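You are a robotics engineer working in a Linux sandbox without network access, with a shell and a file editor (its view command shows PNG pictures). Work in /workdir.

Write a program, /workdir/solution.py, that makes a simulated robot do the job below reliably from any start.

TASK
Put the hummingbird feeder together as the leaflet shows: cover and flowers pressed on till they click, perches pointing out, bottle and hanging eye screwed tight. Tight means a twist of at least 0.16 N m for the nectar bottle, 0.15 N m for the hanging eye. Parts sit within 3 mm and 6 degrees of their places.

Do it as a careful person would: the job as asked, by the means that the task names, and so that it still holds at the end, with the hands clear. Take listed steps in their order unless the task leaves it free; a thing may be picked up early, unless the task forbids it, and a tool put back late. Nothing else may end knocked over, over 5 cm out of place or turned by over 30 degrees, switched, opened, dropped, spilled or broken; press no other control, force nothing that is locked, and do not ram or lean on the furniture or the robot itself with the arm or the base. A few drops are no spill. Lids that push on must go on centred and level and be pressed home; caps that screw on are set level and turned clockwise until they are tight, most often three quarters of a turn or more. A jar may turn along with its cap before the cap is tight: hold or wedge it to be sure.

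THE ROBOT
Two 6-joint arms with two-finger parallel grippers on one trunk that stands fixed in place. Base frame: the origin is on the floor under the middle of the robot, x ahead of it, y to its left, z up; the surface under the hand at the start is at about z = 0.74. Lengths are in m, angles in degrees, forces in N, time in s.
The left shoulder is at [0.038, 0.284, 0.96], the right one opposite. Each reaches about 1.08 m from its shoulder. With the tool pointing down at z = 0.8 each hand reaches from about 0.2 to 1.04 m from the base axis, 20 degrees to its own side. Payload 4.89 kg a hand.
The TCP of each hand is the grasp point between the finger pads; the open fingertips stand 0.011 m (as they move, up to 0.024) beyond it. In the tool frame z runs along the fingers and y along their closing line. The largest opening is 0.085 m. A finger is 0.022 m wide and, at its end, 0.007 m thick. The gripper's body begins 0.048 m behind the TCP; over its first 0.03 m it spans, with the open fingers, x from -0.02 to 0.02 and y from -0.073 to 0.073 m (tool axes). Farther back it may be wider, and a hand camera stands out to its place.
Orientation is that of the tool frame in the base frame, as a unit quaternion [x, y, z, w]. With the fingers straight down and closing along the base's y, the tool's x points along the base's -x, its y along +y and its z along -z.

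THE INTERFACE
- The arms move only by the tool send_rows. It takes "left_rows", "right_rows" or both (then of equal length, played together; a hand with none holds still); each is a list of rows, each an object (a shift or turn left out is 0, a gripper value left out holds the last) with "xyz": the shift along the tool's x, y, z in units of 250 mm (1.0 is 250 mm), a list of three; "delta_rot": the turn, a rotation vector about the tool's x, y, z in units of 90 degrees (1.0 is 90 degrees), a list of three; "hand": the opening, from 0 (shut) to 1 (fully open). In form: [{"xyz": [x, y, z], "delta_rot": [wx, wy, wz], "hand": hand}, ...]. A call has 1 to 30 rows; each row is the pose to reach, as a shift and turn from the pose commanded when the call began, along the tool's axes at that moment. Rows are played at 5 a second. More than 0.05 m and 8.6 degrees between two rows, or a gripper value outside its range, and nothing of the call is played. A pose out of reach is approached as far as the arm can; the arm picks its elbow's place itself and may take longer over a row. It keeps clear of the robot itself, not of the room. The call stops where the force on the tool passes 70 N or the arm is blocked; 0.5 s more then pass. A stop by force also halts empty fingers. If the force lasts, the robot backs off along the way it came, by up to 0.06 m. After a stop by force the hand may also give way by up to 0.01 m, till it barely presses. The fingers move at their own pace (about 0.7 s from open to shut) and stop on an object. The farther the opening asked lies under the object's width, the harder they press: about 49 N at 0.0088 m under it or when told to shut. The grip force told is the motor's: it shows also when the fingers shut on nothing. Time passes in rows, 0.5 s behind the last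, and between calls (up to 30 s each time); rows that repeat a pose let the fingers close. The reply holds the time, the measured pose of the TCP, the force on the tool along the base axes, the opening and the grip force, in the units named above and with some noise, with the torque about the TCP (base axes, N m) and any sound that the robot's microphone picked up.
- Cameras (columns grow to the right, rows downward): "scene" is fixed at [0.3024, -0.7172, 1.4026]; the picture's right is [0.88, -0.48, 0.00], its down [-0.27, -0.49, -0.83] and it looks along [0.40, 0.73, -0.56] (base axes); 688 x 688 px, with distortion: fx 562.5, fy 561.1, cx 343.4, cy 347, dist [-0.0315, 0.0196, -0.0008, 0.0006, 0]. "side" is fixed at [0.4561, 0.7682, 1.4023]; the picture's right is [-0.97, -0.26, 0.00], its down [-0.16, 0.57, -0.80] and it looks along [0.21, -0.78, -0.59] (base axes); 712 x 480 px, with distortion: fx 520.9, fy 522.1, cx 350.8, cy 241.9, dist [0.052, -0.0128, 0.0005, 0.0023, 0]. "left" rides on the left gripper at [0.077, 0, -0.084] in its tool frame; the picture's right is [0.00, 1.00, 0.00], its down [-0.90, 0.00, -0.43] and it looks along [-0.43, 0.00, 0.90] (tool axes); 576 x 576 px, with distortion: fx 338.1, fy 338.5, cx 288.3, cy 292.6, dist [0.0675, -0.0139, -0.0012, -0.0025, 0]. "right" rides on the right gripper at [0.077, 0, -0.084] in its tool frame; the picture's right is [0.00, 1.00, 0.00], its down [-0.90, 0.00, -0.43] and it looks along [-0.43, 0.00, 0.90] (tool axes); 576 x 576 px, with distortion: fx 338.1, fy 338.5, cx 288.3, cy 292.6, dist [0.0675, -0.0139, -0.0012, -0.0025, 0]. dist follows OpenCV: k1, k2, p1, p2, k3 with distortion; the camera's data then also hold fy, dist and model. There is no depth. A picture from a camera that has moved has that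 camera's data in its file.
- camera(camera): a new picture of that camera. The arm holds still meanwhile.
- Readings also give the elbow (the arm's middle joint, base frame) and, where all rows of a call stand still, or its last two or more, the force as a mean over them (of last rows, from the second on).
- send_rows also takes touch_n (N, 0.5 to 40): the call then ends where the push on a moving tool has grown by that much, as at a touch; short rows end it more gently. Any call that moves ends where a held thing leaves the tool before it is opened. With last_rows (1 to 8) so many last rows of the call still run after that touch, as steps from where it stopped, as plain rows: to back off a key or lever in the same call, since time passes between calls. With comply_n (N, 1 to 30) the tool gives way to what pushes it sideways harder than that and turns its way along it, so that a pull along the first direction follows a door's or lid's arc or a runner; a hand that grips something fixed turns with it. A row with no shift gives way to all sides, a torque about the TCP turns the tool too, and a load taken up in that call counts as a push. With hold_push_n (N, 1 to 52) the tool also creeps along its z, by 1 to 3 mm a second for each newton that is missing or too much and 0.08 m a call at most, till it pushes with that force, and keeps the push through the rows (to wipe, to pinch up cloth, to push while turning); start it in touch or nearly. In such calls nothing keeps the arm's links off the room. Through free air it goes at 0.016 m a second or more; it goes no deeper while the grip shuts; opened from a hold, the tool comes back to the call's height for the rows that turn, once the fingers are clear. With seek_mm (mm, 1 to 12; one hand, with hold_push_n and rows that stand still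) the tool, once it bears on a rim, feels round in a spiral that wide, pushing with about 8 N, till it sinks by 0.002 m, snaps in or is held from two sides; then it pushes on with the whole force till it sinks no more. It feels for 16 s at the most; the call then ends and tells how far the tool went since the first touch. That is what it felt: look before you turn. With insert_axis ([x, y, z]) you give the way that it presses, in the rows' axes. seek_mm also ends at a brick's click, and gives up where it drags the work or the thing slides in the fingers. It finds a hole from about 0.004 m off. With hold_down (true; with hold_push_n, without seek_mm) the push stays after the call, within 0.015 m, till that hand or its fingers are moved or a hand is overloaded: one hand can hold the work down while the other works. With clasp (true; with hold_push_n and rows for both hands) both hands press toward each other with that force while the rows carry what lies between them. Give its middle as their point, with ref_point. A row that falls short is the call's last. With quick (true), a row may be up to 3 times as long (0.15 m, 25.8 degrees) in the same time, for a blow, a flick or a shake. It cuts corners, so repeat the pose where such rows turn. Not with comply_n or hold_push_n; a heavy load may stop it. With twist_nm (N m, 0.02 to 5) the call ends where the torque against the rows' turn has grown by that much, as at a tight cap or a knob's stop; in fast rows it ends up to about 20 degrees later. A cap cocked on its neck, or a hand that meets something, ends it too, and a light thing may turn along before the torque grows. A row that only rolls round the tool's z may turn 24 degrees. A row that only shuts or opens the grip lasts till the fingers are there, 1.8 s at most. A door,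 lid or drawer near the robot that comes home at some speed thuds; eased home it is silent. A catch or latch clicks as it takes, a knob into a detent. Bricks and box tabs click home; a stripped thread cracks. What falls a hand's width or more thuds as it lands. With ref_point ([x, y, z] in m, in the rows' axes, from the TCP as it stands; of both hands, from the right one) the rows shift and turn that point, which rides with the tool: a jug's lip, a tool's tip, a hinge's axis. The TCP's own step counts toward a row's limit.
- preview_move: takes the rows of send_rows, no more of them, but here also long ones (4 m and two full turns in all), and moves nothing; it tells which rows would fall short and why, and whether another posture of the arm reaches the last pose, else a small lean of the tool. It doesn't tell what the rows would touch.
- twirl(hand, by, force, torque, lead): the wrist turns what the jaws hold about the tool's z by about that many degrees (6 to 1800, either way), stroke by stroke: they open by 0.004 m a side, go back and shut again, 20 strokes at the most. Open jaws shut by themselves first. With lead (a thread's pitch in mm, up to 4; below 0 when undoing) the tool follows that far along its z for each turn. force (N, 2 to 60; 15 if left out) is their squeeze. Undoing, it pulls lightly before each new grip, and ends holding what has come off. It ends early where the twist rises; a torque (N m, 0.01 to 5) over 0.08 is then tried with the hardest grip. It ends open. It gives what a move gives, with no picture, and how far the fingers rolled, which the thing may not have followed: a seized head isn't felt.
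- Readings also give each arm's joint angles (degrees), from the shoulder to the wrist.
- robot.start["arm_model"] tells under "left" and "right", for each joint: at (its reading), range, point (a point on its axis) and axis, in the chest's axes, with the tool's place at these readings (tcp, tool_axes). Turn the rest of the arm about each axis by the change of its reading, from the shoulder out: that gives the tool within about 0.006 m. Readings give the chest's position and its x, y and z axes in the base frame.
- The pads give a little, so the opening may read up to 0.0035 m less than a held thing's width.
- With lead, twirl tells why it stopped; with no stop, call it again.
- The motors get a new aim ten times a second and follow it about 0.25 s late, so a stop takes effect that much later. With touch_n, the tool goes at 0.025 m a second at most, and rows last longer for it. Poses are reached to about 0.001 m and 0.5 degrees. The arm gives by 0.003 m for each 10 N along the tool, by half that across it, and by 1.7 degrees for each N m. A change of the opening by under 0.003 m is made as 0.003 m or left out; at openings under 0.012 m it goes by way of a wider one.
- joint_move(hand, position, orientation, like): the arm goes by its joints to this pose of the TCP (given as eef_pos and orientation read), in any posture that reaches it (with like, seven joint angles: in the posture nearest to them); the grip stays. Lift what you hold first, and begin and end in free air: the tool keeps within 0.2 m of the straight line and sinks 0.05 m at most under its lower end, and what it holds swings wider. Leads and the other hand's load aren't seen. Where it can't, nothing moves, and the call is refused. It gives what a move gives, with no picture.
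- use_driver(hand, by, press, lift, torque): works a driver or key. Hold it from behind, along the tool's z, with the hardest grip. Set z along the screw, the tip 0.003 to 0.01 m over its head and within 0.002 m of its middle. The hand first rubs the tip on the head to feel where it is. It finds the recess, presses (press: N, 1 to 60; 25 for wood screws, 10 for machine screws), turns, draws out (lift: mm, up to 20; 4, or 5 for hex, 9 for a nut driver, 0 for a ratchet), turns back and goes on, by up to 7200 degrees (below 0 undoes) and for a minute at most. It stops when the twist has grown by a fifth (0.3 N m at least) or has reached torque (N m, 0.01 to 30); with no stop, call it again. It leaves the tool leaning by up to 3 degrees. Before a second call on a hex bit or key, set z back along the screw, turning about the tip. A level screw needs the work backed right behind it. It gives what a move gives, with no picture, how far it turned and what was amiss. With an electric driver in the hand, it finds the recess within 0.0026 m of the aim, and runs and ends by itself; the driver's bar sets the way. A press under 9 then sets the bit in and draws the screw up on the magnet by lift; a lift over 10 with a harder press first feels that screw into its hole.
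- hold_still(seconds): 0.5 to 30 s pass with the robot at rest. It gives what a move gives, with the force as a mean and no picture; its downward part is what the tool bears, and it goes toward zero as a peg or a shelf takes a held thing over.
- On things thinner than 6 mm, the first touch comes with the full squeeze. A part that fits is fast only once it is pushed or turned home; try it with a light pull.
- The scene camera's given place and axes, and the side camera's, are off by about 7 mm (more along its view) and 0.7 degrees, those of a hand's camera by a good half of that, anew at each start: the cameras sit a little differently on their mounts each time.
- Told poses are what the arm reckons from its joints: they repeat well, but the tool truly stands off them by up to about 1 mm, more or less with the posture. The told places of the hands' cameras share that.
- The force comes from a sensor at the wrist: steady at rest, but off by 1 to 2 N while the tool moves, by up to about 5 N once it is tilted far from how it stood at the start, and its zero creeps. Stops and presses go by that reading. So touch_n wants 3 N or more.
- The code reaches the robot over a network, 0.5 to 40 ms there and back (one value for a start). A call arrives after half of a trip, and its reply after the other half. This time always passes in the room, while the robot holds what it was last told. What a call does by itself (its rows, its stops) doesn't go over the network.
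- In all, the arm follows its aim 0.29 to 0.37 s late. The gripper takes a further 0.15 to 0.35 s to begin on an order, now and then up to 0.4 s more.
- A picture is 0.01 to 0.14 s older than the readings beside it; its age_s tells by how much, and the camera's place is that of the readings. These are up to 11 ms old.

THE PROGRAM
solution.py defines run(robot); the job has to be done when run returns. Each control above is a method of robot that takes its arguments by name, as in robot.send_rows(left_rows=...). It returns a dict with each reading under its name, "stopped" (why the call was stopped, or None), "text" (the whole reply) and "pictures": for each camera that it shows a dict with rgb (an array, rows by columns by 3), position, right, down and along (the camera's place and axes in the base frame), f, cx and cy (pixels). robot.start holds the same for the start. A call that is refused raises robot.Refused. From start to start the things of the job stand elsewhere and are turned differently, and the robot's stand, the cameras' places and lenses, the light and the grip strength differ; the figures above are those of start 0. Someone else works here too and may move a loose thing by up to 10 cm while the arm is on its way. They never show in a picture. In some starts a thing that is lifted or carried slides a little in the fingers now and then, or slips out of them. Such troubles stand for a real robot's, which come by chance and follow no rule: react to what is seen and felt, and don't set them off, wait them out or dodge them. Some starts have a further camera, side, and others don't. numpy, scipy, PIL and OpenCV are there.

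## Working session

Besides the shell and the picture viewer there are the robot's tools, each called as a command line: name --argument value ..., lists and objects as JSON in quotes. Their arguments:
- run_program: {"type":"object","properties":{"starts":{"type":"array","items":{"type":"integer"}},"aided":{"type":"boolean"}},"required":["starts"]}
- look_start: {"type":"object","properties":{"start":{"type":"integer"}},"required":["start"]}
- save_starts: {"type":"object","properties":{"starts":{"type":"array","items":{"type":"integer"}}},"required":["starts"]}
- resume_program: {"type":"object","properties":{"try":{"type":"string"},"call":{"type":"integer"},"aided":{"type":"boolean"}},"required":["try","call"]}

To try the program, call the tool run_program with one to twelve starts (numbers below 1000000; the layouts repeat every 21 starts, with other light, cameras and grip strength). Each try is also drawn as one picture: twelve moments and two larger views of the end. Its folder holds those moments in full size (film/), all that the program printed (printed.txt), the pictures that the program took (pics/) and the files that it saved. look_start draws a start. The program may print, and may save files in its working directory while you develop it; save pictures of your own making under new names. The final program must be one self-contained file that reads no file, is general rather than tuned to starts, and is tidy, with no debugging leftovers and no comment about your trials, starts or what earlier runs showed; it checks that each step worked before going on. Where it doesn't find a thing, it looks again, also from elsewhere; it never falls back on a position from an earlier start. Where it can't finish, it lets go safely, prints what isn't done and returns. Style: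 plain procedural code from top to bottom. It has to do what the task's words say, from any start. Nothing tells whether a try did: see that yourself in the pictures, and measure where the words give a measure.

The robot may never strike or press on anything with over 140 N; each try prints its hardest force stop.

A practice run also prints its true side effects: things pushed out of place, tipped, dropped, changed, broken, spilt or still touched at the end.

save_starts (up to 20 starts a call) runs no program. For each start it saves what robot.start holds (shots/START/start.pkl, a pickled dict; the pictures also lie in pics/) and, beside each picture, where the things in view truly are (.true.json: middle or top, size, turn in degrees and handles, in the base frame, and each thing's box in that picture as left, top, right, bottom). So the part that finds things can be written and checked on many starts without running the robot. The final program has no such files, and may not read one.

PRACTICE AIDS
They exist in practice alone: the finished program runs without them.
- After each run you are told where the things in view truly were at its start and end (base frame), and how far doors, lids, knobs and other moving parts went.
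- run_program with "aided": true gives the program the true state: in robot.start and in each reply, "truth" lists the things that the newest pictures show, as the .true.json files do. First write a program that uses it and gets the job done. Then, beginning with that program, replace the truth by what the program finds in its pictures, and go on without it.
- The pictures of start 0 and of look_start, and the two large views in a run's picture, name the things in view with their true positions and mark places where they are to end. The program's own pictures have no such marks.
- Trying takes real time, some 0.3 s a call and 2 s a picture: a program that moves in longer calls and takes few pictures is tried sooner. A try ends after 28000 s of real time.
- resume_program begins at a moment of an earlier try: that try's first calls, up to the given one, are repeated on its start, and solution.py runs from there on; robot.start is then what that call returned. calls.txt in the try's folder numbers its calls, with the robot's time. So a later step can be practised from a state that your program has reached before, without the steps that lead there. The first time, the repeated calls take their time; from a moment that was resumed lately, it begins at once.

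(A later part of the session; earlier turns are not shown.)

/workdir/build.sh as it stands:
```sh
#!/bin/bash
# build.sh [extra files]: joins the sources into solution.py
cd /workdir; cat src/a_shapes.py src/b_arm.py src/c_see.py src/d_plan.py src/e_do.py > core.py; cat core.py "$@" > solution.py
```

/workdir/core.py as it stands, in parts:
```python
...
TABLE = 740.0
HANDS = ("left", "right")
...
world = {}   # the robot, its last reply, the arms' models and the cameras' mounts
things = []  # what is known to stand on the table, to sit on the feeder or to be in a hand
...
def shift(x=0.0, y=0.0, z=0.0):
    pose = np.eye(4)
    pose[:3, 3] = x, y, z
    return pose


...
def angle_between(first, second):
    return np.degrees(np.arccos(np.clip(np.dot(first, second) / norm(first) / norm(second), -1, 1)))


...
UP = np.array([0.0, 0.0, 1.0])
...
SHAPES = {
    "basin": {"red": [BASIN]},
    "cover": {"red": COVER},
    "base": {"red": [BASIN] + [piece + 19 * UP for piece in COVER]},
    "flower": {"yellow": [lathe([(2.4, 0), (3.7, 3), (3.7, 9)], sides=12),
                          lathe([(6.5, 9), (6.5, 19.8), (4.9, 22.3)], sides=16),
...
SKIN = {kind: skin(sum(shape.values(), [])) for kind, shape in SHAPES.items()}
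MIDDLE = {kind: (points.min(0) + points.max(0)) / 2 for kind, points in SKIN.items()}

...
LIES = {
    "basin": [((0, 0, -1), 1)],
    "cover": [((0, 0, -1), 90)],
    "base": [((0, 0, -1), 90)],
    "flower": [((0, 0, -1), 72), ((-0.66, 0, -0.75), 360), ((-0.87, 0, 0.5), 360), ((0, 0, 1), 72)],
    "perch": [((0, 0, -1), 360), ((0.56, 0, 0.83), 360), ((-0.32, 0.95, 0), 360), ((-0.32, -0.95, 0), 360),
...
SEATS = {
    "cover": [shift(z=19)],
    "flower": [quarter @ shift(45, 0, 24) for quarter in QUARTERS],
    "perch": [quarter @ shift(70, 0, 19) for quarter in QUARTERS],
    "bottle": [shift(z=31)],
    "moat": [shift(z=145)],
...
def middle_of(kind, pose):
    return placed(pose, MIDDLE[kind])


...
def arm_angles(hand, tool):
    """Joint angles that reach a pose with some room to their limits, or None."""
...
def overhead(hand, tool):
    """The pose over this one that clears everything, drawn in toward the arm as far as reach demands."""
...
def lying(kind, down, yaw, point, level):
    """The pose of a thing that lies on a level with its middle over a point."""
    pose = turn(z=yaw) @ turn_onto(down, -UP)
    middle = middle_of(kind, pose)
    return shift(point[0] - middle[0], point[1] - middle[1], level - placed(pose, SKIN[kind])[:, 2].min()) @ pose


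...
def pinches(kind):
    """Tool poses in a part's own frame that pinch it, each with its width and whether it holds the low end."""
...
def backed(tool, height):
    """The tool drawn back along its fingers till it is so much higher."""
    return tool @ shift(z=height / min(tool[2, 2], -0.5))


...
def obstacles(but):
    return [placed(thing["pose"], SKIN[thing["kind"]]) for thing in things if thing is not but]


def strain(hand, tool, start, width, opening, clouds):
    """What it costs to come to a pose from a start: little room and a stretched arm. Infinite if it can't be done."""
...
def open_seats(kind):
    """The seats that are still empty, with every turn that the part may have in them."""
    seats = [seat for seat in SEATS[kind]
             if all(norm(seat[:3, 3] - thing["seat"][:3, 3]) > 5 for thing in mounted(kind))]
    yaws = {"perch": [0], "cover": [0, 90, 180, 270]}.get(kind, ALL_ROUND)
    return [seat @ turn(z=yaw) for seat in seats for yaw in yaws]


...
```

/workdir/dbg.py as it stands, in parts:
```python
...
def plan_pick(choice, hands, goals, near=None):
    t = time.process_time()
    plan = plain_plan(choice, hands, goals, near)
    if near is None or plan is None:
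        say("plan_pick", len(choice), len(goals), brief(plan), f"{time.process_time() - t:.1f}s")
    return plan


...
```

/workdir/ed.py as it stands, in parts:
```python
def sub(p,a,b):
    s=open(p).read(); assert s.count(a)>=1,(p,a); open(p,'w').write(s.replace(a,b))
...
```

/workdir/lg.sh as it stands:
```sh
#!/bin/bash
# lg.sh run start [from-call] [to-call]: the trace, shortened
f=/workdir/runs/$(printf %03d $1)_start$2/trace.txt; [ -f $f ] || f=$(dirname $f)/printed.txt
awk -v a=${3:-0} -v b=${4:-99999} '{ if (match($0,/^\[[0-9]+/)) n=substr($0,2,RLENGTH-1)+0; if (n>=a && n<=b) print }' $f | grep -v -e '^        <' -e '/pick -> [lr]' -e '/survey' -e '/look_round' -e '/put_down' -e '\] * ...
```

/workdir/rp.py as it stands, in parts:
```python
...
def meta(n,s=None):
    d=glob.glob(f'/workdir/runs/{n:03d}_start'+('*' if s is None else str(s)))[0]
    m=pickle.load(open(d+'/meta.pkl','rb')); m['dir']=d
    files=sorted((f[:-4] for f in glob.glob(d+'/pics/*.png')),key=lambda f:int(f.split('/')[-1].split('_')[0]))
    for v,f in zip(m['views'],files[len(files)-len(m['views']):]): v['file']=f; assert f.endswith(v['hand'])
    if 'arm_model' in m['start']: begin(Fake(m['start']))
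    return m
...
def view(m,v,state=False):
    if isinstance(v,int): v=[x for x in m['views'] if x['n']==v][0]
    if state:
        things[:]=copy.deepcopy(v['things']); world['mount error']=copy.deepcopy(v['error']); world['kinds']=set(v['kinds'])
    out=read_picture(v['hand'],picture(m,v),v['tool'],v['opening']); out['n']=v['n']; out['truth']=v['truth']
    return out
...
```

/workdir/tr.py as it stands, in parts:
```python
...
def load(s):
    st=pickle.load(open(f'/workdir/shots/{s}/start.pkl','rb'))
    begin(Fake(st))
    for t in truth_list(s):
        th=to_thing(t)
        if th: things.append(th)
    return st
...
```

```bash
cd /workdir && ./lg.sh 28 5 | tail -70
```

```text
[0|0s] survey
[18|26s] add <cover [886.9 177.8 754.]> -> True 0.92 err[4.9 -1.2 0.]
[18|26s] add <basin [963.8 -32. 754.]> -> True 1.08 err[4.8 -1. -0.]
[18|26s] forget <cover [886.9 177.8 754.]> -> None 
[18|26s] forget <basin [963.8 -32. 754.]> -> None 
[18|26s] add <moat [842.7 -242.5 768.2] z[0.11, 0.0, -0.99]> -> True 0.77 err[-4.3 3.5 20.2]
[30|44s] /calibrate -> None [-1.2 -2.3 6.] [-0.35, -0.41, 0.18]
[43|70s] /calibrate -> None [3.2 -1.2 -1.8] [0.19, -0.22, 0.04]
[43|70s] add <cover [883.8 179.4 754.]> -> True 0.89 err[1.8 0.4 0.]
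[43|70s] add <basin [959. -31.1 754.]> -> True 1.06 err[-0. -0.1 -0.]
[43|70s] add <moat [846.8 -245.8 748.2]> -> True 0.95 err[-0.2 0.2 0.2]
[43|70s] add <perch [649.6 131. 754.]> -> True 0.76 err[0.6 1. -0.]
[43|70s] add <eye [920.1 -311.1 747.2] z[0.05, 0.99, -0.14]> -> True 0.85 err[0.1 0.9 0.2] tilt98
[43|70s] add <perch [865.6 367.4 754.]> -> True 0.82 err[0.6 0.4 0.]
[43|70s] add <perch [768.1 330.9 754.]> -> True 0.84 err[1.1 0.9 0.]
[43|70s] add <perch [771.7 6.1 754.]> -> True 0.75 err[0.7 0.1 -0.]
[43|70s] add <flower [628.6 -148.1 751.1]> -> True 0.80 err[0.6 -0.1 0.1]
[43|70s] add <flower [862.2 -30.8 751.1]> -> True 0.79 err[1.2 0.2 0.1]
[43|70s] add <flower [955.4 -246.6 751.1]> -> True 0.77 err[0.4 0.4 0.1]
[43|70s] add <flower [802.9 -82.5 751.1]> -> True 0.78 err[0.9 -0.5 0.1]
[43|70s] add <bottle [788.9 -446.2 768.] z[-1.0, -0.08, -0.0]> -> True 0.63 err[1.9 -1.2 -0.] tilt90
[43|70s] add <bottle holder [940.4 -160.5 753.]> -> True 0.94 err[0.4 -0.5 0.]
[43|70s] add <flower holder [730. -233.1 747.]> -> True 0.93 err[-0. -0.1 -0.]
[43|70s] site_basin
[43|70s] plan_pick 1 24 (right <basin [959. -31.1 754.]> pinch(w3 low0 l15) 19) 1.8s
[47|93s] follow <basin [958.3 -31.7 754.]> -> True like[0.98, 0.99] err[-0.7 -0.7 -0.]
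[47|93s] forget <cover [883.8 179.4 754.]> -> None 
[50|99s] take right <basin [958.3 -31.7 754.]> 3 -> False opening 0.0
[52|101s] forget <basin [958.3 -31.7 754.]> -> None 
[52|101s] look_round [958.3 -31.7 750.]
[58|114s] add <basin [994.7 6.4 754.]> -> True 1.08 err[-0.3 -0.6 -0.]
[58|114s] /pick -> None 
[58|114s] plan_pick 1 24 None 5.0s
[58|114s] plan_pick 1 0 None 5.1s
[58|114s] forget <basin [994.7 6.4 754.]> -> None 
[58|114s] look_round [994.7 6.4 750.]
[65|144s] forget <flower [955.4 -246.6 751.1]> -> None 
[65|144s] add <basin [996. 7.4 754.]> -> True 1.05 err[1. 0.4 0.]
[65|144s] /pick -> None 
[65|144s] plan_pick 1 24 None 5.0s
[65|144s] plan_pick 1 0 None 5.1s
[65|144s] forget <basin [996. 7.4 754.]> -> None 
[65|144s] look_round [996. 7.4 750.]
[72|172s] forget <flower [956. -248. 751.1]> -> None 
[72|172s] add <basin [995.8 7.5 754.]> -> True 1.06 err[0.8 0.5 0.]
[72|172s] /pick -> None 
[72|172s] plan_pick 1 24 None 5.4s
[72|172s] plan_pick 1 0 None 5.2s
[72|172s] forget <basin [995.8 7.5 754.]> -> None 
[72|172s] look_round [995.8 7.5 750.]
[79|201s] forget <flower [955.8 -247. 751.1]> -> None 
[79|201s] add <basin [995.7 7.4 754.]> -> True 1.06 err[0.7 0.4 0.]
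[79|201s] /pick -> None 
[79|201s] plan_pick 1 24 None 5.2s
[79|201s] plan_pick 1 0 None 5.4s
[79|201s] forget <basin [995.7 7.4 754.]> -> None 
[79|201s] look_round [995.7 7.4 750.]
[86|229s] forget <flower [955.8 -247.6 751.1]> -> None 
[86|229s] add <basin [995.4 7.3 754.]> -> True 1.07 err[0.4 0.3 0.]
[86|229s] /pick -> None 
[86|229s] plan_pick 1 24 None 4.8s
[86|229s] plan_pick 1 0 None 5.1s
[86|229s] forget <basin [995.4 7.3 754.]> -> None 
[86|229s] look_round [995.4 7.3 750.]
[93|257s] forget <flower [955.6 -247.7 751.1]> -> None 
[93|257s] add <basin [995.7 7.5 754.]> -> True 1.07 err[0.7 0.5 -0.]
[93|257s] /pick -> None 
[94|264s] end cpu 69
```

```bash
cd /workdir && for s in 0 1 3 9; do echo "--- $s"; ./lg.sh 28 $s | grep -e screw -e '!!' -e "lower.*eye" | tail -22; done
```

```text
--- 0
[277|526s] screw_by left 220.10 3.20 -> True load[18.7, 0.02] z867.4 roll125
[283|543s] screw_by left 220.10 3.20 -> False load[1.4, -0.07] z868.2 roll56
[286|546s] screw_by left 2.50 0 -> True load[28.3, 0.18] z868.1 roll58
[287|547s] screw_by left 2.50 0 -> True load[28.5, 0.22] z868.1 roll60
[288|548s] /screw_tight -> True 
[364|690s] screw_tight left
[367|697s] screw_by left 113.50 1.00 -> True load[17.1, 0.02] z937.9 roll125
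[375|713s] screw_by left 179.90 1.00 -> True load[19.4, 0.02] z937.0 roll125
[382|728s] screw_by left 179.90 1.00 -> True load[20.7, 0.0] z937.3 roll125
[389|745s] screw_by left 180.00 1.00 -> True load[18.5, 0.02] z938.0 roll125
[395|759s] screw_by left 179.80 1.00 -> True load[18.4, 0.02] z937.5 roll125
[403|779s] screw_by left 180.30 1.00 -> True load[20.9, 0.02] z937.5 roll125
[411|798s] screw_by left 180.00 1.00 -> True load[20.2, 0.02] z937.6 roll125
[418|814s] screw_by left 179.70 1.00 -> True load[19.7, 0.01] z937.7 roll125
[424|828s] screw_by left 180.00 1.00 -> False load[0.7, -0.03] z936.1 roll23
[427|831s] screw_by left 2.50 0 -> True load[30.3, 0.11] z936.1 roll26
[428|832s] screw_by left 2.50 0 -> True load[29.3, 0.13] z936.1 roll28
[429|833s] screw_by left 2.50 0 -> True load[30.0, 0.15] z936.1 roll30
[430|834s] screw_by left 2.50 0 -> True load[29.8, 0.18] z936.1 roll33
[431|835s] screw_by left 2.50 0 -> True load[29.8, 0.19] z936.1 roll35
[433|837s] screw_by left 2.50 0 -> True load[33.6, 0.21] z936.1 roll37
[435|839s] /screw_tight -> True 
--- 1
[268|551s] screw_by left 109.60 3.20 -> True load[18.0, 0.04] z868.5 roll125
[274|571s] screw_by left 220.50 3.20 -> True load[20.7, 0.03] z867.7 roll125
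[280|589s] screw_by left 219.80 3.20 -> True load[22.2, 0.04] z867.3 roll125
[286|608s] screw_by left 220.00 3.20 -> False load[0.9, -0.05] z868.7 roll54
[288|610s] screw_by left 2.50 0 -> True load[31.1, 0.2] z868.6 roll56
[289|611s] screw_by left 2.50 0 -> True load[31.1, 0.22] z868.6 roll59
[290|612s] /screw_tight -> True 
[356|746s] screw_tight left
[359|753s] screw_by left 114.30 1.00 -> True load[19.2, 0.01] z938.1 roll125
[365|769s] screw_by left 179.80 1.00 -> True load[15.8, 0.04] z937.1 roll125
[372|784s] screw_by left 179.90 1.00 -> True load[20.7, 0.04] z937.6 roll125
[379|800s] screw_by left 179.70 1.00 -> True load[21.6, 0.03] z936.5 roll124
[385|816s] screw_by left 180.20 1.00 -> True load[21.0, 0.04] z937.5 roll125
[391|831s] screw_by left 180.10 1.00 -> True load[19.9, 0.03] z937.8 roll125
[397|845s] screw_by left 179.90 1.00 -> True load[20.4, 0.04] z937.8 roll125
[403|861s] screw_by left 180.30 1.00 -> True load[18.8, 0.03] z938.1 roll125
[409|873s] screw_by left 179.90 1.00 -> False load[1.1, -0.05] z938.2 roll20
[411|876s] screw_by left 2.50 0 -> True load[27.5, 0.15] z938.1 roll22
[412|877s] screw_by left 2.50 0 -> True load[28.0, 0.17] z938.1 roll24
[413|878s] screw_by left 2.50 0 -> True load[26.8, 0.2] z938.1 roll27
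[415|880s] screw_by left 2.50 0 -> True load[31.4, 0.22] z938.1 roll29
[416|881s] /screw_tight -> True 
--- 3
[176|334s] !! stopped in row 15 (right hand): the force on the tool changed by as much as was asked; the commanded pose now lies on the row's line, as far along as the to
[263|507s] screw_tight left
[265|512s] screw_by left 111.20 3.20 -> True load[19.3, 0.05] z869.4 roll125
[271|532s] screw_by left 220.30 3.20 -> True load[19.5, 0.05] z867.3 roll125
[277|551s] screw_by left 220.00 3.20 -> True load[18.7, 0.05] z867.9 roll125
[283|567s] screw_by left 220.10 3.20 -> False load[1.0, -0.03] z867.8 roll52
[285|569s] screw_by left 2.50 0 -> True load[26.0, 0.21] z867.7 roll54
[287|571s] screw_by left 2.50 0 -> True load[27.9, 0.23] z867.7 roll57
[288|572s] /screw_tight -> True 
[338|669s] screw_tight left
[340|674s] screw_by left 116.80 1.00 -> True load[16.1, 0.04] z938.6 roll124
[347|690s] screw_by left 179.70 1.00 -> True load[18.8, 0.04] z937.0 roll125
[354|708s] screw_by left 179.90 1.00 -> True load[20.7, 0.05] z937.4 roll125
[360|723s] screw_by left 180.20 1.00 -> True load[17.1, 0.04] z937.6 roll125
[367|738s] screw_by left 180.00 1.00 -> True load[19.8, 0.05] z937.2 roll125
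[373|752s] screw_by left 180.10 1.00 -> True load[18.1, 0.03] z937.3 roll125
[379|768s] screw_by left 180.00 1.00 -> True load[17.7, 0.03] z938.1 roll125
[385|783s] screw_by left 179.80 1.00 -> True load[18.8, 0.04] z937.4 roll125
[392|795s] screw_by left 180.00 1.00 -> False load[1.4, -0.02] z938.2 roll22
[394|798s] screw_by left 2.50 0 -> True load[24.9, 0.21] z938.2 roll23
[396|800s] screw_by left 2.50 0 -> True load[26.8, 0.23] z938.2 roll25
[398|802s] /screw_tight -> True 
--- 9
[285|556s] screw_tight right
[288|566s] screw_by right 139.40 3.20 -> True load[21.6, 0.05] z869.3 roll125
[294|585s] screw_by right 220.30 3.20 -> True load[19.4, 0.06] z867.4 roll125
[300|605s] screw_by right 219.90 3.20 -> True load[18.7, 0.06] z867.9 roll125
[306|620s] screw_by right 220.10 3.20 -> False load[0.9, -0.04] z868.6 roll25
[308|623s] screw_by right 2.50 0 -> True load[26.0, 0.21] z868.5 roll27
[309|624s] screw_by right 2.50 0 -> True load[26.4, 0.22] z868.4 roll29
[310|625s] /screw_tight -> True 
[360|727s] screw_tight left
[363|733s] screw_by left 109.70 1.00 -> True load[21.5, 0.01] z938.7 roll125
[369|748s] screw_by left 179.90 1.00 -> True load[18.5, 0.01] z938.0 roll125
[376|763s] screw_by left 180.00 1.00 -> True load[21.8, 0.01] z937.7 roll125
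[382|779s] screw_by left 180.10 1.00 -> True load[19.9, 0.01] z938.2 roll125
[388|793s] screw_by left 180.00 1.00 -> True load[19.5, 0.01] z937.4 roll125
[394|810s] screw_by left 179.90 1.00 -> True load[19.3, 0.01] z937.8 roll125
[400|828s] screw_by left 179.80 1.00 -> True load[19.9, 0.02] z937.1 roll125
[406|843s] screw_by left 180.10 1.00 -> True load[20.2, 0.02] z937.6 roll125
[412|855s] screw_by left 180.10 1.00 -> False load[1.6, -0.06] z937.5 roll16
[414|857s] screw_by left 2.50 0 -> True load[26.8, 0.17] z937.5 roll18
[415|858s] screw_by left 2.50 0 -> True load[26.8, 0.18] z937.5 roll21
[417|860s] screw_by left 2.50 0 -> True load[29.2, 0.21] z937.5 roll23
[418|861s] /screw_tight -> True 
```

View /workdir/runs/028_start0/film.png

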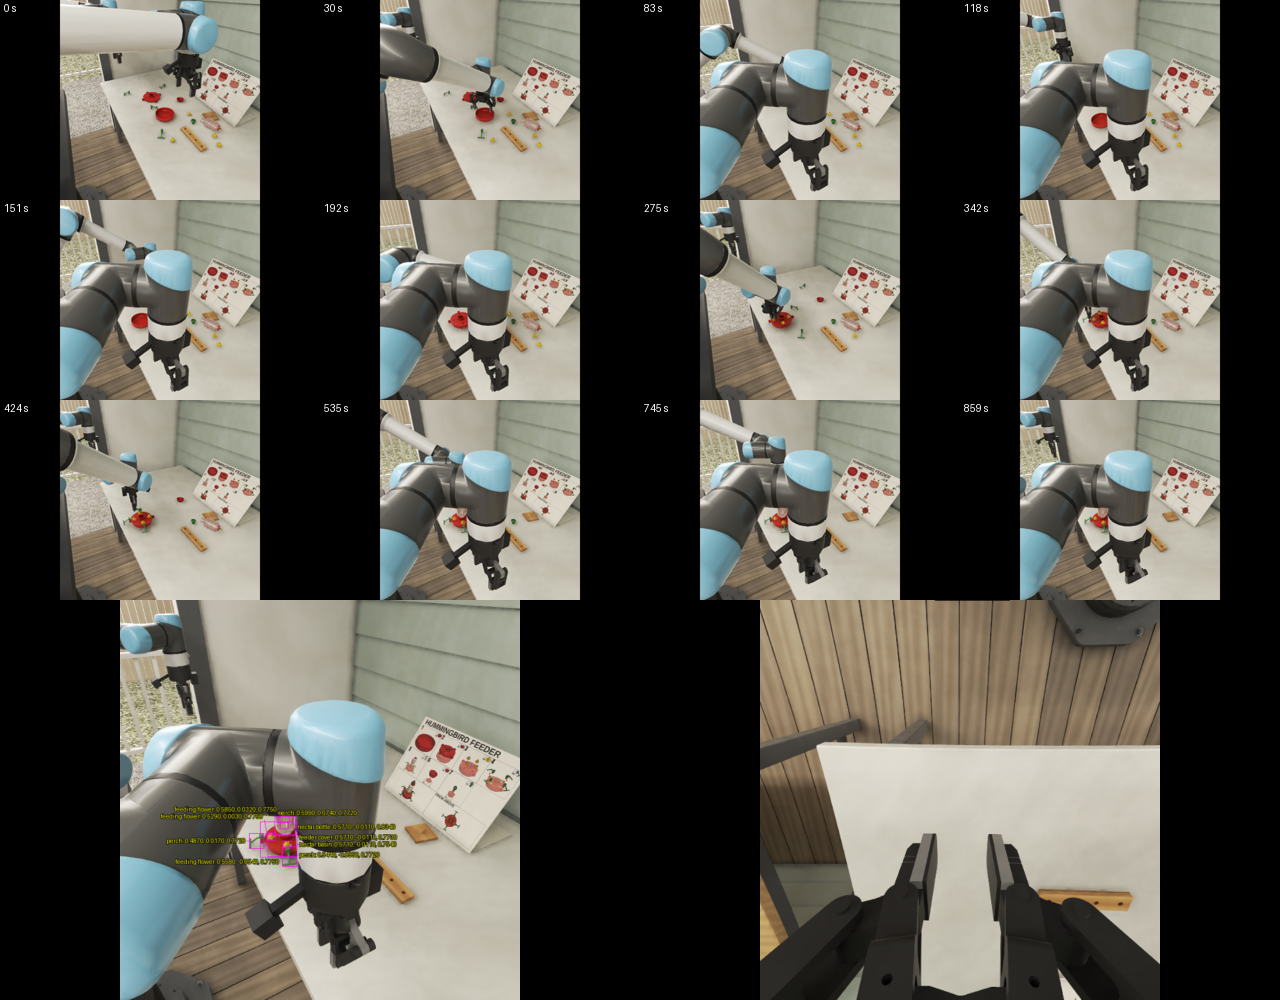

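```bash
cd /workdir && ./lg.sh 28 6 | grep -n "=== MOUNT" | head -40; cat rp.py
```

```text
37:[85|161s] === MOUNT cover cpu 10 
52:[106|200s] === MOUNT flower cpu 11 
65:[124|230s] === MOUNT flower cpu 12 
76:[142|260s] === MOUNT flower cpu 13 
87:[162|301s] === MOUNT flower cpu 15 
98:[181|334s] === MOUNT perch cpu 17 
107:[196|366s] === MOUNT perch cpu 18 
116:[210|393s] === MOUNT perch cpu 19 
125:[224|419s] === MOUNT perch cpu 20 
133:[234|441s] === MOUNT perch cpu 22 
142:[249|473s] === MOUNT perch cpu 24 
150:[260|499s] === MOUNT perch cpu 24 
161:[278|541s] === MOUNT perch cpu 26 
172:[296|582s] === MOUNT perch cpu 27 
183:[314|624s] === MOUNT perch cpu 28 
194:[332|666s] === MOUNT perch cpu 30 
205:[350|708s] === MOUNT perch cpu 32 
216:[368|750s] === MOUNT perch cpu 33 
227:[386|792s] === MOUNT perch cpu 35 
238:[404|834s] === MOUNT perch cpu 36 
249:[422|876s] === MOUNT perch cpu 38 
260:[440|918s] === MOUNT perch cpu 39 
271:[458|960s] === MOUNT perch cpu 40 
282:[476|1001s] === MOUNT perch cpu 41 
293:[494|1043s] === MOUNT perch cpu 43 
304:[512|1084s] === MOUNT perch cpu 44 
318:[535|1140s] === MOUNT perch cpu 46 
326:[546|1164s] === MOUNT perch cpu 47 
337:[564|1206s] === MOUNT perch cpu 49 
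348:[582|1249s] === MOUNT perch cpu 50 
359:[600|1290s] === MOUNT perch cpu 52 
370:[618|1333s] === MOUNT perch cpu 53 
381:[636|1375s] === MOUNT perch cpu 55 
392:[654|1417s] === MOUNT perch cpu 57 
403:[672|1458s] === MOUNT perch cpu 58 
414:[690|1502s] === MOUNT perch cpu 60 
425:[708|1544s] === MOUNT perch cpu 61 
436:[726|1585s] === MOUNT perch cpu 62 
447:[744|1627s] === MOUNT perch cpu 63 
458:[762|1669s] === MOUNT perch cpu 65 
# replay helpers
import glob,json,pickle,copy,numpy as np
from PIL import Image
from tr import *
def meta(n,s=None):
    d=glob.glob(f'/workdir/runs/{n:03d}_start'+('*' if s is None else str(s)))[0]
    m=pickle.load(open(d+'/meta.pkl','rb')); m['dir']=d
    files=sorted((f[:-4] for f in glob.glob(d+'/pics/*.png')),key=lambda f:int(f.split('/')[-1].split('_')[0]))
    for v,f in zip(m['views'],files[len(files)-len(m['views']):]): v['file']=f; assert f.endswith(v['hand'])
    if 'arm_model' in m['start']: begin(Fake(m['start']))
    return m
def picture(m,v):
    f=v['file']
    p=json.load(open(f+'.json')); p['rgb']=np.array(Image.open(f+'.png').convert('RGB'))
    return p
def view(m,v,state=False):
    if isinstance(v,int): v=[x for x in m['views'] if x['n']==v][0]
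    if state:
        things[:]=copy.deepcopy(v['things']); world['mount error']=copy.deepcopy(v['error']); world['kinds']=set(v['kinds'])
    out=read_picture(v['hand'],picture(m,v),v['tool'],v['opening']); out['n']=v['n']; out['truth']=v['truth']
    return out
def draw(v,ths=None,crop=None,zoom=1):
    im=np.clip(v['rgb'],0,255).astype(np.uint8)
    x0,y0,x1,y1=crop or (0,0,im.shape[1],im.shape[0])
    im=cv2.resize(im[y0:y1,x0:x1],None,fx=zoom,fy=zoom,interpolation=cv2.INTER_CUBIC)
    for t in (things if ths is None else ths):
        if placed(inv(camera_of(v)),t['pose'][:3,3])[2]<40: continue
        for c,pieces in SHAPES[t['kind']].items():
            m=paint([(p-(x0,y0)+.5)*zoom-.5 for p in outlines(v,pieces,t['pose'])],im.shape[:2]).astype(np.uint8)
            cv2.drawContours(im,cv2.findContours(m,cv2.RETR_EXTERNAL,cv2.CHAIN_APPROX_NONE)[0],-1,(0,0,255),1)
    cv2.putText(im,str(v.get('n','')),(4,16),0,.5,(255,0,255),1)
    return im
def sheet(ims,name,cols=4,size=None):
    if size: ims=[cv2.resize(i,(size,size),interpolation=cv2.INTER_AREA) for i in ims]
    h=max(i.shape[0] for i in ims);w=max(i.shape[1] for i in ims)
    out=np.zeros((h*((len(ims)+cols-1)//cols),w*min(cols,len(ims)),3),np.uint8)
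    for k,i in enumerate(ims): out[k//cols*h:k//cols*h+i.shape[0],k%cols*w:k%cols*w+i.shape[1]]=i
    Image.fromarray(out).save('/workdir/v/'+name+'.png')
def residual_image(v,kind,pose,size=520,gate=4):
    col=COLOUR[kind]
    px=project(v,placed(pose,np.vstack(SHAPES[kind][col])))
    lo,hi=px.min(0)-10,px.max(0)+10; c=(lo+hi)/2; r=(hi-lo).max()/2; z=size/(2*r)
    M=np.array([[z,0,size/2-z*c[0]],[0,z,size/2-z*c[1]]])
    im=cv2.warpAffine(np.clip(v['rgb']*1.2,0,255).astype(np.uint8),M,(size,size),flags=cv2.INTER_CUBIC)
    for colour in SHAPES[kind].keys()&v['edges'].keys():
        g,a,p=outline_gaps(v,colour,SHAPES[kind][colour],pose,gate)
        q=project(v,p)@M[:,:2].T+M[:,2]
        for gi,ai,qi in zip(g,a,q):
            cv2.line(im,tuple(qi.round().astype(int)),tuple((qi+ai*gi*15).round().astype(int)),(0,0,255) if gi>0 else (0,255,255),1)
    cv2.putText(im,str(v.get('n','')),(4,16),0,.5,(255,0,255),1)
    return im
def mask_image(v):
    mk=np.full(v['rgb'].shape,200,np.uint8)
    for c,rgb in (('red',(255,0,0)),('pink',(255,130,255)),('wood',(160,90,0)),('yellow',(255,255,0)),('green',(0,255,0))): mk[v['masks'][c]]=rgb
    mk[v['hidden']]//=2
    return mk
def show(n,calls,masks=False,size=440,cols=4,s=None):
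    m=meta(n,s); ims=[]
    for c in calls:
        c=min((v['n'] for v in m['views']),key=lambda k:abs(k-c))
        v=view(m,c,True); ims.append(draw(v))
        if masks: ims.append(mask_image(v))
    sheet(ims,'a',cols,size)
```

```bash
cd /workdir && ./lg.sh 28 6 240 400 | head -120
```

```text
[240|457s] take right <perch [668.8 -58.4 754.]> 12 -> True opening 12.0
[242|458s] !! stopped in row 6 (right hand): the held thing left the tool; the commanded pose is now the measured one []
[243|461s] forget <perch [653.7 -11.8 834.1]> -> None 
[243|461s] look_round [653.7 -11.8 750.]
[249|473s] add <perch [705.1 -38.2 753.4] z[0.52, 0.85, 0.0]> -> True 0.82 err[0.1 0.8 0.4] tilt90
[249|473s] /insert -> None 
[249|473s] === MOUNT perch cpu 24 
[249|473s] plan_pick 1 1 None 0.1s
[249|473s] plan_pick 1 0 (left <perch [705.1 -38.2 753.4] z[0.52, 0.85, 0.0]> pinch(w28 low0 l36) 44.00) 0.2s
[252|484s] follow <perch [706.5 -39.9 753.4] z[0.51, 0.86, 0.0]> -> True like[0.91, 1.0] err[1.5 -0.9 0.4] tilt90
[255|490s] take left <perch [706.5 -39.9 753.4] z[0.51, 0.86, 0.0]> 28.00 -> True opening 27.9
[256|491s] put_down left
[258|496s] lower left [648.3 -59.5 747.8] 13 2.00 -> -0.19 load[0.4, 0.01]
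[260|499s] /pick -> None 
[260|499s] === MOUNT perch cpu 24 
[260|499s] forget <perch [670. -60. 753.4] z[0.66, 0.75, 0.0]> -> None 
[260|499s] look_round [670. -60. 750.]
[267|517s] add <perch [668.3 -57.4 753.4] z[0.66, 0.75, 0.0]> -> True 0.83 err[-0.7 1.6 0.4] tilt90
[267|517s] plan_pick 1 1 None 0.0s
[267|517s] plan_pick 1 0 (left <perch [668.3 -57.4 753.4] z[0.66, 0.75, 0.0]> pinch(w28 low0 l36) 44.00) 0.2s
[270|527s] follow <perch [670. -59.6 753.4] z[0.66, 0.75, 0.0]> -> True like[0.89, 1.0] err[1. -0.6 0.4] tilt90
[273|533s] take left <perch [670. -59.6 753.4] z[0.66, 0.75, 0.0]> 28.00 -> True opening 27.9
[274|534s] put_down left
[276|538s] lower left [648.3 -59.5 747.8] 13 2.00 -> -0.00 load[0.3, 0.01]
[278|541s] /pick -> None 
[278|541s] === MOUNT perch cpu 26 
[278|541s] forget <perch [670. -60. 753.4] z[0.66, 0.75, 0.0]> -> None 
[278|541s] look_round [670. -60. 750.]
[285|558s] add <perch [668.3 -58.4 753.4] z[0.66, 0.76, 0.0]> -> True 0.83 err[-0.7 1.6 0.4] tilt90
[285|558s] plan_pick 1 1 None 0.1s
[285|558s] plan_pick 1 0 (left <perch [668.3 -58.4 753.4] z[0.66, 0.76, 0.0]> pinch(w28 low0 l36) 44.00) 0.2s
[288|569s] follow <perch [669.5 -60.6 753.4] z[0.66, 0.75, 0.0]> -> True like[0.89, 1.0] err[0.5 -0.6 0.4] tilt90
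[291|574s] take left <perch [669.5 -60.6 753.4] z[0.66, 0.75, 0.0]> 28.00 -> True opening 27.9
[292|576s] put_down left
[294|580s] lower left [648.3 -59.5 747.8] 13 2.00 -> 0.10 load[0.7, 0.0]
[296|582s] /pick -> None 
[296|582s] === MOUNT perch cpu 27 
[296|582s] forget <perch [670. -60. 753.4] z[0.66, 0.75, 0.0]> -> None 
[296|582s] look_round [670. -60. 750.]
[303|600s] add <perch [668.5 -57.9 753.4] z[0.65, 0.76, 0.0]> -> True 0.83 err[-0.5 1.1 0.4] tilt90
[303|600s] plan_pick 1 1 None 0.0s
[303|600s] plan_pick 1 0 (left <perch [668.5 -57.9 753.4] z[0.65, 0.76, 0.0]> pinch(w28 low0 l36) 44.00) 0.2s
[306|610s] follow <perch [670.1 -60.2 753.4] z[0.66, 0.76, 0.0]> -> True like[0.9, 1.0] err[1.1 -1.2 0.4] tilt90
[309|616s] take left <perch [670.1 -60.2 753.4] z[0.66, 0.76, 0.0]> 28.00 -> True opening 27.9
[310|618s] put_down left
[312|621s] lower left [648.3 -59.5 747.8] 13 2.00 -> -0.12 load[0.4, 0.01]
[314|624s] /pick -> None 
[314|624s] === MOUNT perch cpu 28 
[314|624s] forget <perch [670. -60. 753.4] z[0.66, 0.75, 0.0]> -> None 
[314|624s] look_round [670. -60. 750.]
[321|642s] add <perch [668.9 -57.4 753.4] z[0.65, 0.76, 0.0]> -> True 0.83 err[-0.1 1.6 0.4] tilt90
[321|642s] plan_pick 1 1 None 0.1s
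[321|642s] plan_pick 1 0 (left <perch [668.9 -57.4 753.4] z[0.65, 0.76, 0.0]> pinch(w28 low0 l36) 44.00) 0.2s
[324|652s] follow <perch [670.5 -59.8 753.4] z[0.66, 0.75, 0.0]> -> True like[0.91, 1.0] err[1.5 -0.8 0.4] tilt90
[327|658s] take left <perch [670.5 -59.8 753.4] z[0.66, 0.75, 0.0]> 28.00 -> True opening 27.9
[328|660s] put_down left
[330|663s] lower left [648.3 -59.5 747.8] 13 2.00 -> 0.00 load[0.9, 0.03]
[332|666s] /pick -> None 
[332|666s] === MOUNT perch cpu 30 
[332|666s] forget <perch [670. -60. 753.4] z[0.66, 0.75, 0.0]> -> None 
[332|666s] look_round [670. -60. 750.]
[339|684s] add <perch [668.6 -58.5 753.4] z[0.66, 0.75, 0.0]> -> True 0.83 err[-0.4 1.5 0.4] tilt90
[339|684s] plan_pick 1 1 None 0.1s
[339|684s] plan_pick 1 0 (left <perch [668.6 -58.5 753.4] z[0.66, 0.75, 0.0]> pinch(w28 low0 l36) 44.00) 0.2s
[342|694s] follow <perch [670. -60.5 753.4] z[0.66, 0.75, 0.0]> -> True like[0.91, 1.0] err[1. -0.5 0.4] tilt90
[345|700s] take left <perch [670. -60.5 753.4] z[0.66, 0.75, 0.0]> 28.00 -> True opening 27.9
[346|702s] put_down left
[348|705s] lower left [648.3 -59.5 747.8] 13 2.00 -> -0.10 load[0.0, 0.0]
[350|708s] /pick -> None 
[350|708s] === MOUNT perch cpu 32 
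[350|708s] forget <perch [670. -60. 753.4] z[0.66, 0.75, 0.0]> -> None 
[350|708s] look_round [670. -60. 750.]
[357|726s] add <perch [668.6 -57.8 753.4] z[0.66, 0.75, 0.0]> -> True 0.83 err[-0.4 1.2 0.4] tilt90
[357|726s] plan_pick 1 1 None 0.1s
[357|726s] plan_pick 1 0 (left <perch [668.6 -57.8 753.4] z[0.66, 0.75, 0.0]> pinch(w28 low0 l36) 44.00) 0.2s
[360|736s] follow <perch [669.8 -59.8 753.4] z[0.66, 0.75, 0.0]> -> True like[0.89, 1.0] err[0.8 -0.8 0.4] tilt90
[363|742s] take left <perch [669.8 -59.8 753.4] z[0.66, 0.75, 0.0]> 28.00 -> True opening 27.9
[364|744s] put_down left
[366|747s] lower left [648.3 -59.5 747.8] 13 2.00 -> -0.08 load[0.5, 0.0]
[368|750s] /pick -> None 
[368|750s] === MOUNT perch cpu 33 
[368|750s] forget <perch [670. -60. 753.4] z[0.66, 0.75, 0.0]> -> None 
[368|750s] look_round [670. -60. 750.]
[375|768s] add <perch [668.6 -57.9 753.4] z[0.65, 0.76, 0.0]> -> True 0.83 err[-0.4 1.1 0.4] tilt90
[375|768s] plan_pick 1 1 None 0.1s
[375|768s] plan_pick 1 0 (left <perch [668.6 -57.9 753.4] z[0.65, 0.76, 0.0]> pinch(w28 low0 l36) 44.00) 0.2s
[378|778s] follow <perch [669.7 -60.1 753.4] z[0.66, 0.75, 0.0]> -> True like[0.89, 1.0] err[0.7 -1.1 0.4] tilt90
[381|784s] take left <perch [669.7 -60.1 753.4] z[0.66, 0.75, 0.0]> 28.00 -> True opening 27.9
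[382|786s] put_down left
[384|789s] lower left [648.3 -59.5 747.8] 13 2.00 -> -0.21 load[0.6, -0.01]
[386|792s] /pick -> None 
[386|792s] === MOUNT perch cpu 35 
[386|792s] forget <perch [670. -60. 753.4] z[0.66, 0.75, 0.0]> -> None 
[386|792s] look_round [670. -60. 750.]
[393|810s] add <perch [669. -58.3 753.4] z[0.65, 0.76, 0.0]> -> True 0.82 err[0. 1.7 0.4] tilt90
[393|810s] plan_pick 1 1 None 0.1s
[393|810s] plan_pick 1 0 (left <perch [669. -58.3 753.4] z[0.65, 0.76, 0.0]> pinch(w28 low0 l36) 44.00) 0.2s
[396|820s] follow <perch [670.4 -60.6 753.4] z[0.66, 0.75, 0.0]> -> True like[0.89, 1.0] err[1.4 -0.6 0.4] tilt90
[399|826s] take left <perch [670.4 -60.6 753.4] z[0.66, 0.75, 0.0]> 28.00 -> True opening 27.9
[400|828s] put_down left
```

```bash
cd /workdir && cat p1.py; cat tr.py | head -50; cat ed.py; cat > t5.py <<'E'
from rp import *
m=meta(28,5); v=view(m,m['views'][-1],True)
for t in things: print(t['kind'],middle_of(t['kind'],t['pose']).round())
b={'kind':'basin','pose':shift(995,7,740),'studied':True}
things[:]=[t for t in things if t['kind']!='basin']+[b]
cl=obstacles(b)
for hand in HANDS:
  rows=[]
  for p in pinches('basin'):
    tool=b['pose']@p['pose']
    a=arm_angles(hand,tool)
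    if a is not None:
        rows.append((tool[:3,3].round(),tool[:3,2].round(2),a.round(),strain(hand,tool,backed(tool,68),3,12,cl), arm_angles(hand,backed(tool,68)) is not None, overhead(hand,backed(tool,68))[1] is not None))
  print(hand,len(rows)); [print(r) for r in rows[:12]]
E
python t5.py
```

```text
import sys,time
from tr import *
def sim(s,verbose=True,perturb=None):
    load(s); out=[]; ok=True
    def do(kind,goals,seats=None):
        t=time.time()
        plan=plan_pick(loose(kind),HANDS,goals)
        if plan is None:
            rough=plan_pick(loose(kind),HANDS,None)
            if rough:
                hand,thing,pinch,op=rough; tool=thing['pose']@pinch['pose']; sp=free_spot(thing,110)
                gs=[lying(kind,-thing['pose'][2,:3],yaw,sp,TABLE+2) for yaw in ALL_ROUND]
                c,k=plan_place(hand,thing,inv(pinch['pose']),pinch['width'],gs)
                out.append(f"[fetch {kind} {middle_of(kind,thing['pose']).round()} l{angle_between(tool[:3,2],-UP):.0f} w{pinch['width']:.0f} q{pinch['lean']:.0f} -> {sp} {k}]")
                if k is not None:
                    thing['pose']=shift(z=-2)@gs[k]; plan=plan_pick(loose(kind),HANDS,goals)
        if plan is None:
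            out.append(f'{kind}:NONE({time.time()-t:.0f}s)'); return None,loose(kind)[0]
        hand,thing,pinch,op=plan
        tool=thing['pose']@pinch['pose']
        txt=f"{kind[:2]}:{hand[0]},l{angle_between(tool[:3,2],-UP):.0f},p{op-pinch['width']:.0f}"
        if pinch['low']:
            m=plan_meeting(hand,thing,pinch['pose'],pinch['width']); hand=OTHER[hand]; pinch=m[0]; txt+='>'+str(middle_of(kind,m[1]).round().astype(int).tolist()).replace(' ','')
        c,k=plan_place(hand,thing,inv(pinch['pose']),pinch['width'],goals)
        out.append(txt+f",c{c:.0f}"+(f",{time.time()-t:.1f}s" if time.time()-t>1.5 else ''))
        return k,thing
    basin=foundation(); spot=free_spot(basin,150)
    room=min(cKDTree(c[:,:2]).query(spot)[0] for c in obstacles(basin))
    out.append(f'{basin["pose"][:2,3].round()}->{spot.round()} room {room:.0f}')
    if norm(spot-basin['pose'][:2,3])>=25:
        goals=[shift(*spot,TABLE)@turn(z=y) for y in ALL_ROUND]
        k,th=do('basin',goals); basin['pose']=goals[k or 0]
    turn_basin_frame()
    for kind in ["cover"] + ["flower"] * 4 + ["perch"] * 4 + ["bottle", "moat", "eye"]:
        seats=open_seats(kind); base=foundation()
        k,th=do(kind,[base['pose']@x for x in seats])
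        if k is None: ok=False;k=0
        th['seat']=seats[k]; th['pose']=base['pose']@seats[k]
        if kind=='cover':
            forget(th); base['kind']='base'; base['pose']=th['pose']@inv(SEATS['cover'][0]); world['kinds']=world['kinds']-{'basin','cover'}|{'base'}
    print(s,'OK' if ok else 'FAIL',' '.join(out),flush=True)
if __name__=='__main__':
    for s in map(int,sys.argv[1:]): sim(s)
# helpers for offline tests: truth -> things
import json,pickle,numpy as np
import core
from core import *
NAMES={'nectar basin':'basin','feeder cover':'cover','feeding flower':'flower','perch':'perch','nectar bottle':'bottle','ant moat':'moat','hanging eye':'eye','flower holder':'flower holder','bottle holder':'bottle holder'}
def truth_list(s):
    seen={}
    for c in ('scene','side','left','right'):
        try: d=json.load(open(f'/workdir/shots/{s}/pics/000_{c}.true.json'))
        except FileNotFoundError: continue
        for t in d['things']: seen[(t['name'],tuple(t['centre']))]=t
    return list(seen.values())
def to_thing(t):
    k=NAMES.get(t['name'])
    if k is None: return None
    c=np.array(t['centre'])*1000
    if k=='bottle': pose=turn(z=t['yaw'])@turn(y=90)
    elif k=='eye': pose=turn(z=t['yaw']-90)@turn(y=98)@turn(z=90)
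    elif k=='flower' and t['tilt']>5: pose=turn(z=t['yaw'])@turn(y=t['tilt'])
    else: pose=turn(z=t['yaw'])
    pose=shift(*c-middle_of(k,pose))@pose
    low=placed(pose,SKIN[k])[:,2].min()
    if k not in('bottle',): pose=shift(z=TABLE-low)@pose
    return {'kind':k,'pose':pose}
class Fake:
    class Refused(Exception): pass
    def __init__(s,start): s.start=start
def load(s):
    st=pickle.load(open(f'/workdir/shots/{s}/start.pkl','rb'))
    begin(Fake(st))
    for t in truth_list(s):
        th=to_thing(t)
        if th: things.append(th)
    return st
if __name__=='__main__':
    from collections import Counter
    for s in range(21):
        load(s);print(s,dict(Counter(t['kind'] for t in things)), set(t['name'] for t in truth_list(s))-set(NAMES))
def sub(p,a,b):
    s=open(p).read(); assert s.count(a)>=1,(p,a); open(p,'w').write(s.replace(a,b))
def swap(p,a,b,new):
    s=open(p).read(); i=s.index(a); j=s.index(b,i+1) if b else len(s); open(p,'w').write(s[:i]+new+s[j:])
A,B,C,D,E=['/workdir/src/'+n+'.py' for n in ('a_shapes','b_arm','c_see','d_plan','e_do')]
moat [ 847. -246.  748.]
perch [650. 131. 754.]
eye [ 920. -311.  747.]
perch [866. 367. 754.]
perch [768. 331. 754.]
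perch [772.   6. 754.]
flower [ 629. -148.  751.]
flower [862. -31. 751.]
flower [803. -83. 751.]
bottle [ 789. -446.  768.]
bottle holder [ 940. -161.  753.]
flower holder [ 730. -233.  747.]
cover [883. 175. 754.]
flower [ 956. -248.  751.]
left 37
(array([937.,  -2., 779.]), array([ 0.13, -0.48, -0.87]), array([ 11.,  76.,  29., 119.,  63., 120.]), np.float64(5.290154417269514), True, True)
(array([941., -17., 779.]), array([ 0.25, -0.43, -0.87]), array([ 13.,  74.,  34., 130.,  69., 137.]), np.float64(1.065782150872033), True, True)
(array([949., -30., 779.]), array([ 0.35, -0.35, -0.87]), array([ 16.,  75.,  33., 135.,  76., 154.]), np.float64(1.3052808865635996), True, True)
(array([989.,  66., 779.]), array([ 0.5 ,  0.  , -0.87]), array([ 15.,  76.,  32., 138.,  97.,  13.]), np.float64(2.024317296242785), True, True)
(array([974.,  62., 779.]), array([ 0.48,  0.13, -0.87]), array([ 17.,  76.,  31., 133., 106.,  29.]), np.float64(5.344949725954807), True, True)
(array([960.,  54., 779.]), array([ 0.43,  0.25, -0.87]), array([ 20.,  79.,  24., 124., 112.,  46.]), np.float64(8.648374931542556), True, True)
(array([1019.,   61.,  779.]), array([ 0.43, -0.25, -0.87]), array([ 11.,  83.,  18., 129.,  81., -17.]), np.float64(16.817453412163868), True, True)
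(array([1004.,   65.,  779.]), array([ 0.48, -0.13, -0.87]), array([ 13.,  78.,  29., 136.,  89.,  -2.]), np.float64(7.310322736492308), True, True)
(array([936.,  17., 777.]), array([-0.  , -0.71, -0.71]), array([  6.,  80.,  25., 111.,  45.,  99.]), np.float64(8.690161404340142), True, True)
(array([936.,   1., 777.]), array([ 0.18, -0.68, -0.71]), array([  8.,  74.,  40., 136.,  49., 121.]), 0.0, True, True)
(array([940., -14., 777.]), array([ 0.35, -0.61, -0.71]), array([ 11.,  73.,  46., 152.,  58., 141.]), 0.0, True, True)
(array([947., -28., 777.]), array([ 0.5 , -0.5 , -0.71]), array([ 14.,  73.,  47., 161.,  69., 157.]), 0.0, True, True)
right 35
(array([960., -40., 779.]), array([ 0.43, -0.25, -0.87]), array([  20.,   81.,   20.,  121.,  113., -134.]), np.float64(14.099602134883106), True, True)
(array([974., -48., 779.]), array([ 0.48, -0.13, -0.87]), array([  18.,   78.,   28.,  131.,  106., -150.]), np.float64(8.091677606939896), True, True)
(array([989., -52., 779.]), array([ 0.5 , -0.  , -0.87]), array([  16.,   77.,   29.,  136.,   98., -166.]), np.float64(4.372383319553073), True, True)
(array([960.,  54., 779.]), array([ 0.43,  0.25, -0.87]), array([ 19.,  80.,  23., 133.,  84., -10.]), np.float64(9.204391959845243), True, True)
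(array([949.,  44., 779.]), array([ 0.35,  0.35, -0.87]), array([ 17.,  77.,  30., 134.,  76., -25.]), np.float64(3.856907355059625), True, True)
(array([941.,  31., 779.]), array([ 0.25,  0.43, -0.87]), array([ 14.,  76.,  31., 129.,  69., -42.]), np.float64(3.394009976865141), True, True)
(array([937.,  16., 779.]), array([ 0.13,  0.48, -0.87]), array([ 12.,  78.,  25., 118.,  64., -59.]), np.float64(7.832686535088486), True, True)
(array([957., -39., 777.]), array([ 0.61, -0.35, -0.71]), array([  23.,   80.,   30.,  141.,  124., -137.]), np.float64(3.584753739119836), True, True)
(array([971., -47., 777.]), array([ 0.68, -0.18, -0.71]), array([  20.,   77.,   39.,  155.,  114., -153.]), np.float64(3.5473555813227904), True, True)
(array([985., -52., 777.]), array([ 0.71, -0.  , -0.71]), array([  17.,   76.,   43.,  162.,  102., -168.]), np.float64(0.9145585128829907), True, True)
(array([1016.,  -48.,  777.]), array([ 0.61,  0.35, -0.71]), array([ 11.,  79.,  36., 158.,  76., 166.]), np.float64(4.278211799562769), True, True)
(array([1030.,  -41.,  777.]), array([ 0.5 ,  0.5 , -0.71]), array([  8.,  85.,  22., 145.,  65., 152.]), np.float64(12.966041279332472), True, True)
```

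```bash
cd /workdir && cp -r src src_bak3 && cat > q.py <<'E'
from ed import *
sub(A,'''MIDDLE = {kind:''','''SKIN["basin"] = SKIN["basin"][(SKIN["basin"][:, 2] < 4) | (norm(SKIN["basin"][:, :2], axis=1) > 55)]  # it is hollow
MIDDLE = {kind:''')
E
python q.py && ./build.sh dbg.py && cat > p2.py <<'E'
# every lie of every kind at a free place: is there a plan?
import sys,time
from tr import *
load(0)
for kind in SEATS:
    if len(sys.argv)>1 and kind not in sys.argv[1:]: continue
    for down,period in LIES[kind]:
        out=[]
        for yaw in (0,70,140,210,280):
            things.clear(); world['kinds']=set(SHAPES)-{'basin','cover'}
            base={'kind':'base' if kind!='cover' else 'basin','pose':shift(570,100,740)}
            if kind=='cover': world['kinds']=set(SHAPES)-{'base'}
            th={'kind':kind,'pose':lying(kind,down,yaw,(680,-80),TABLE),'studied':True}
            things.extend([base,th])
            goals=[base['pose']@s for s in open_seats(kind)]
            if kind=='perch': goals=goals[:1]
            t=time.time(); plan=plan_pick([th],HANDS,goals)
            if plan:
                tool=th['pose']@plan[2]['pose']
                out.append(f"{plan[0][0]}{'L' if plan[2]['low'] else ''} w{plan[2]['width']:.0f} l{angle_between(tool[:3,2],-UP):.0f} {time.time()-t:.0f}s")
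            else: out.append(f'NONE {time.time()-t:.0f}s')
        print(kind,down,out,flush=True)
E
python p2.py
```

```text
cover (0, 0, -1) ['r w38 l0 0s', 'r w38 l0 0s', 'l w38 l0 0s', 'r w38 l0 0s', 'r w38 l0 0s']
flower (0, 0, -1) ['r w13 l0 0s', 'r w13 l0 0s', 'l w13 l0 0s', 'r w13 l0 0s', 'r w13 l0 0s']
flower (-0.66, 0, -0.75) ['r w13 l11 0s', 'r w13 l11 0s', 'l w13 l11 0s', 'r w13 l11 0s', 'l w13 l11 0s']
flower (-0.87, 0, 0.5) ['rL w7 l0 0s', 'rL w7 l0 0s', 'lL w7 l0 0s', 'rL w7 l0 0s', 'lL w7 l0 0s']
flower (0, 0, 1) ['rL w7 l60 5s', 'rL w7 l60 5s', 'rL w7 l60 5s', 'rL w7 l60 5s', 'rL w7 l60 5s']
perch (0, 0, -1) ['r w12 l0 0s', 'l w12 l0 0s', 'l w12 l0 0s', 'r w12 l0 0s', 'r w12 l0 0s']
perch (0.56, 0, 0.83) ['rL w8 l11 3s', 'rL w8 l11 3s', 'lL w8 l11 2s', 'rL w8 l11 3s', 'lL w8 l11 2s']
perch (-0.32, 0.95, 0) ['NONE 0s', 'NONE 0s', 'NONE 0s', 'NONE 0s', 'NONE 0s']
perch (-0.32, -0.95, 0) ['NONE 0s', 'NONE 0s', 'NONE 0s', 'NONE 0s', 'NONE 0s']
perch (0, 0.84, 0.54) ['lL w8 l3 0s', 'lL w8 l3 0s', 'rL w8 l3 0s', 'lL w8 l3 0s', 'rL w8 l3 0s']
perch (0, -0.84, 0.54) ['lL w8 l3 0s', 'lL w8 l3 0s', 'rL w8 l3 0s', 'lL w8 l3 0s', 'rL w8 l3 0s']
perch (-1, 0, 0) ['NONE 0s', 'NONE 0s', 'NONE 0s', 'NONE 0s', 'NONE 0s']
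bottle (1, 0, 0) ['rL w56 l0 0s', 'rL w56 l0 0s', 'lL w56 l0 0s', 'rL w56 l0 0s', 'lL w56 l0 0s']
bottle (0, 0, -1) ['r w56 l0 0s', 'r w56 l0 0s', 'l w56 l0 0s', 'r w56 l0 0s', 'r w56 l0 0s']
moat (0, 0, -1) ['r w54 l0 0s', 'r w54 l0 0s', 'l w54 l0 0s', 'r w54 l0 0s', 'r w54 l0 0s']
moat (0, 0, 1) ['NONE 0s', 'NONE 0s', 'NONE 0s', 'NONE 0s', 'NONE 0s']
eye (0, 0.99, 0.14) ['lL w16 l7 0s', 'lL w16 l7 0s', 'rL w16 l7 0s', 'lL w16 l7 0s', 'rL w16 l7 0s']
eye (0, 0, -1) ['r w8 l0 0s', 'r w8 l0 0s', 'l w8 l0 0s', 'r w8 l0 0s', 'l w8 l0 0s']
```

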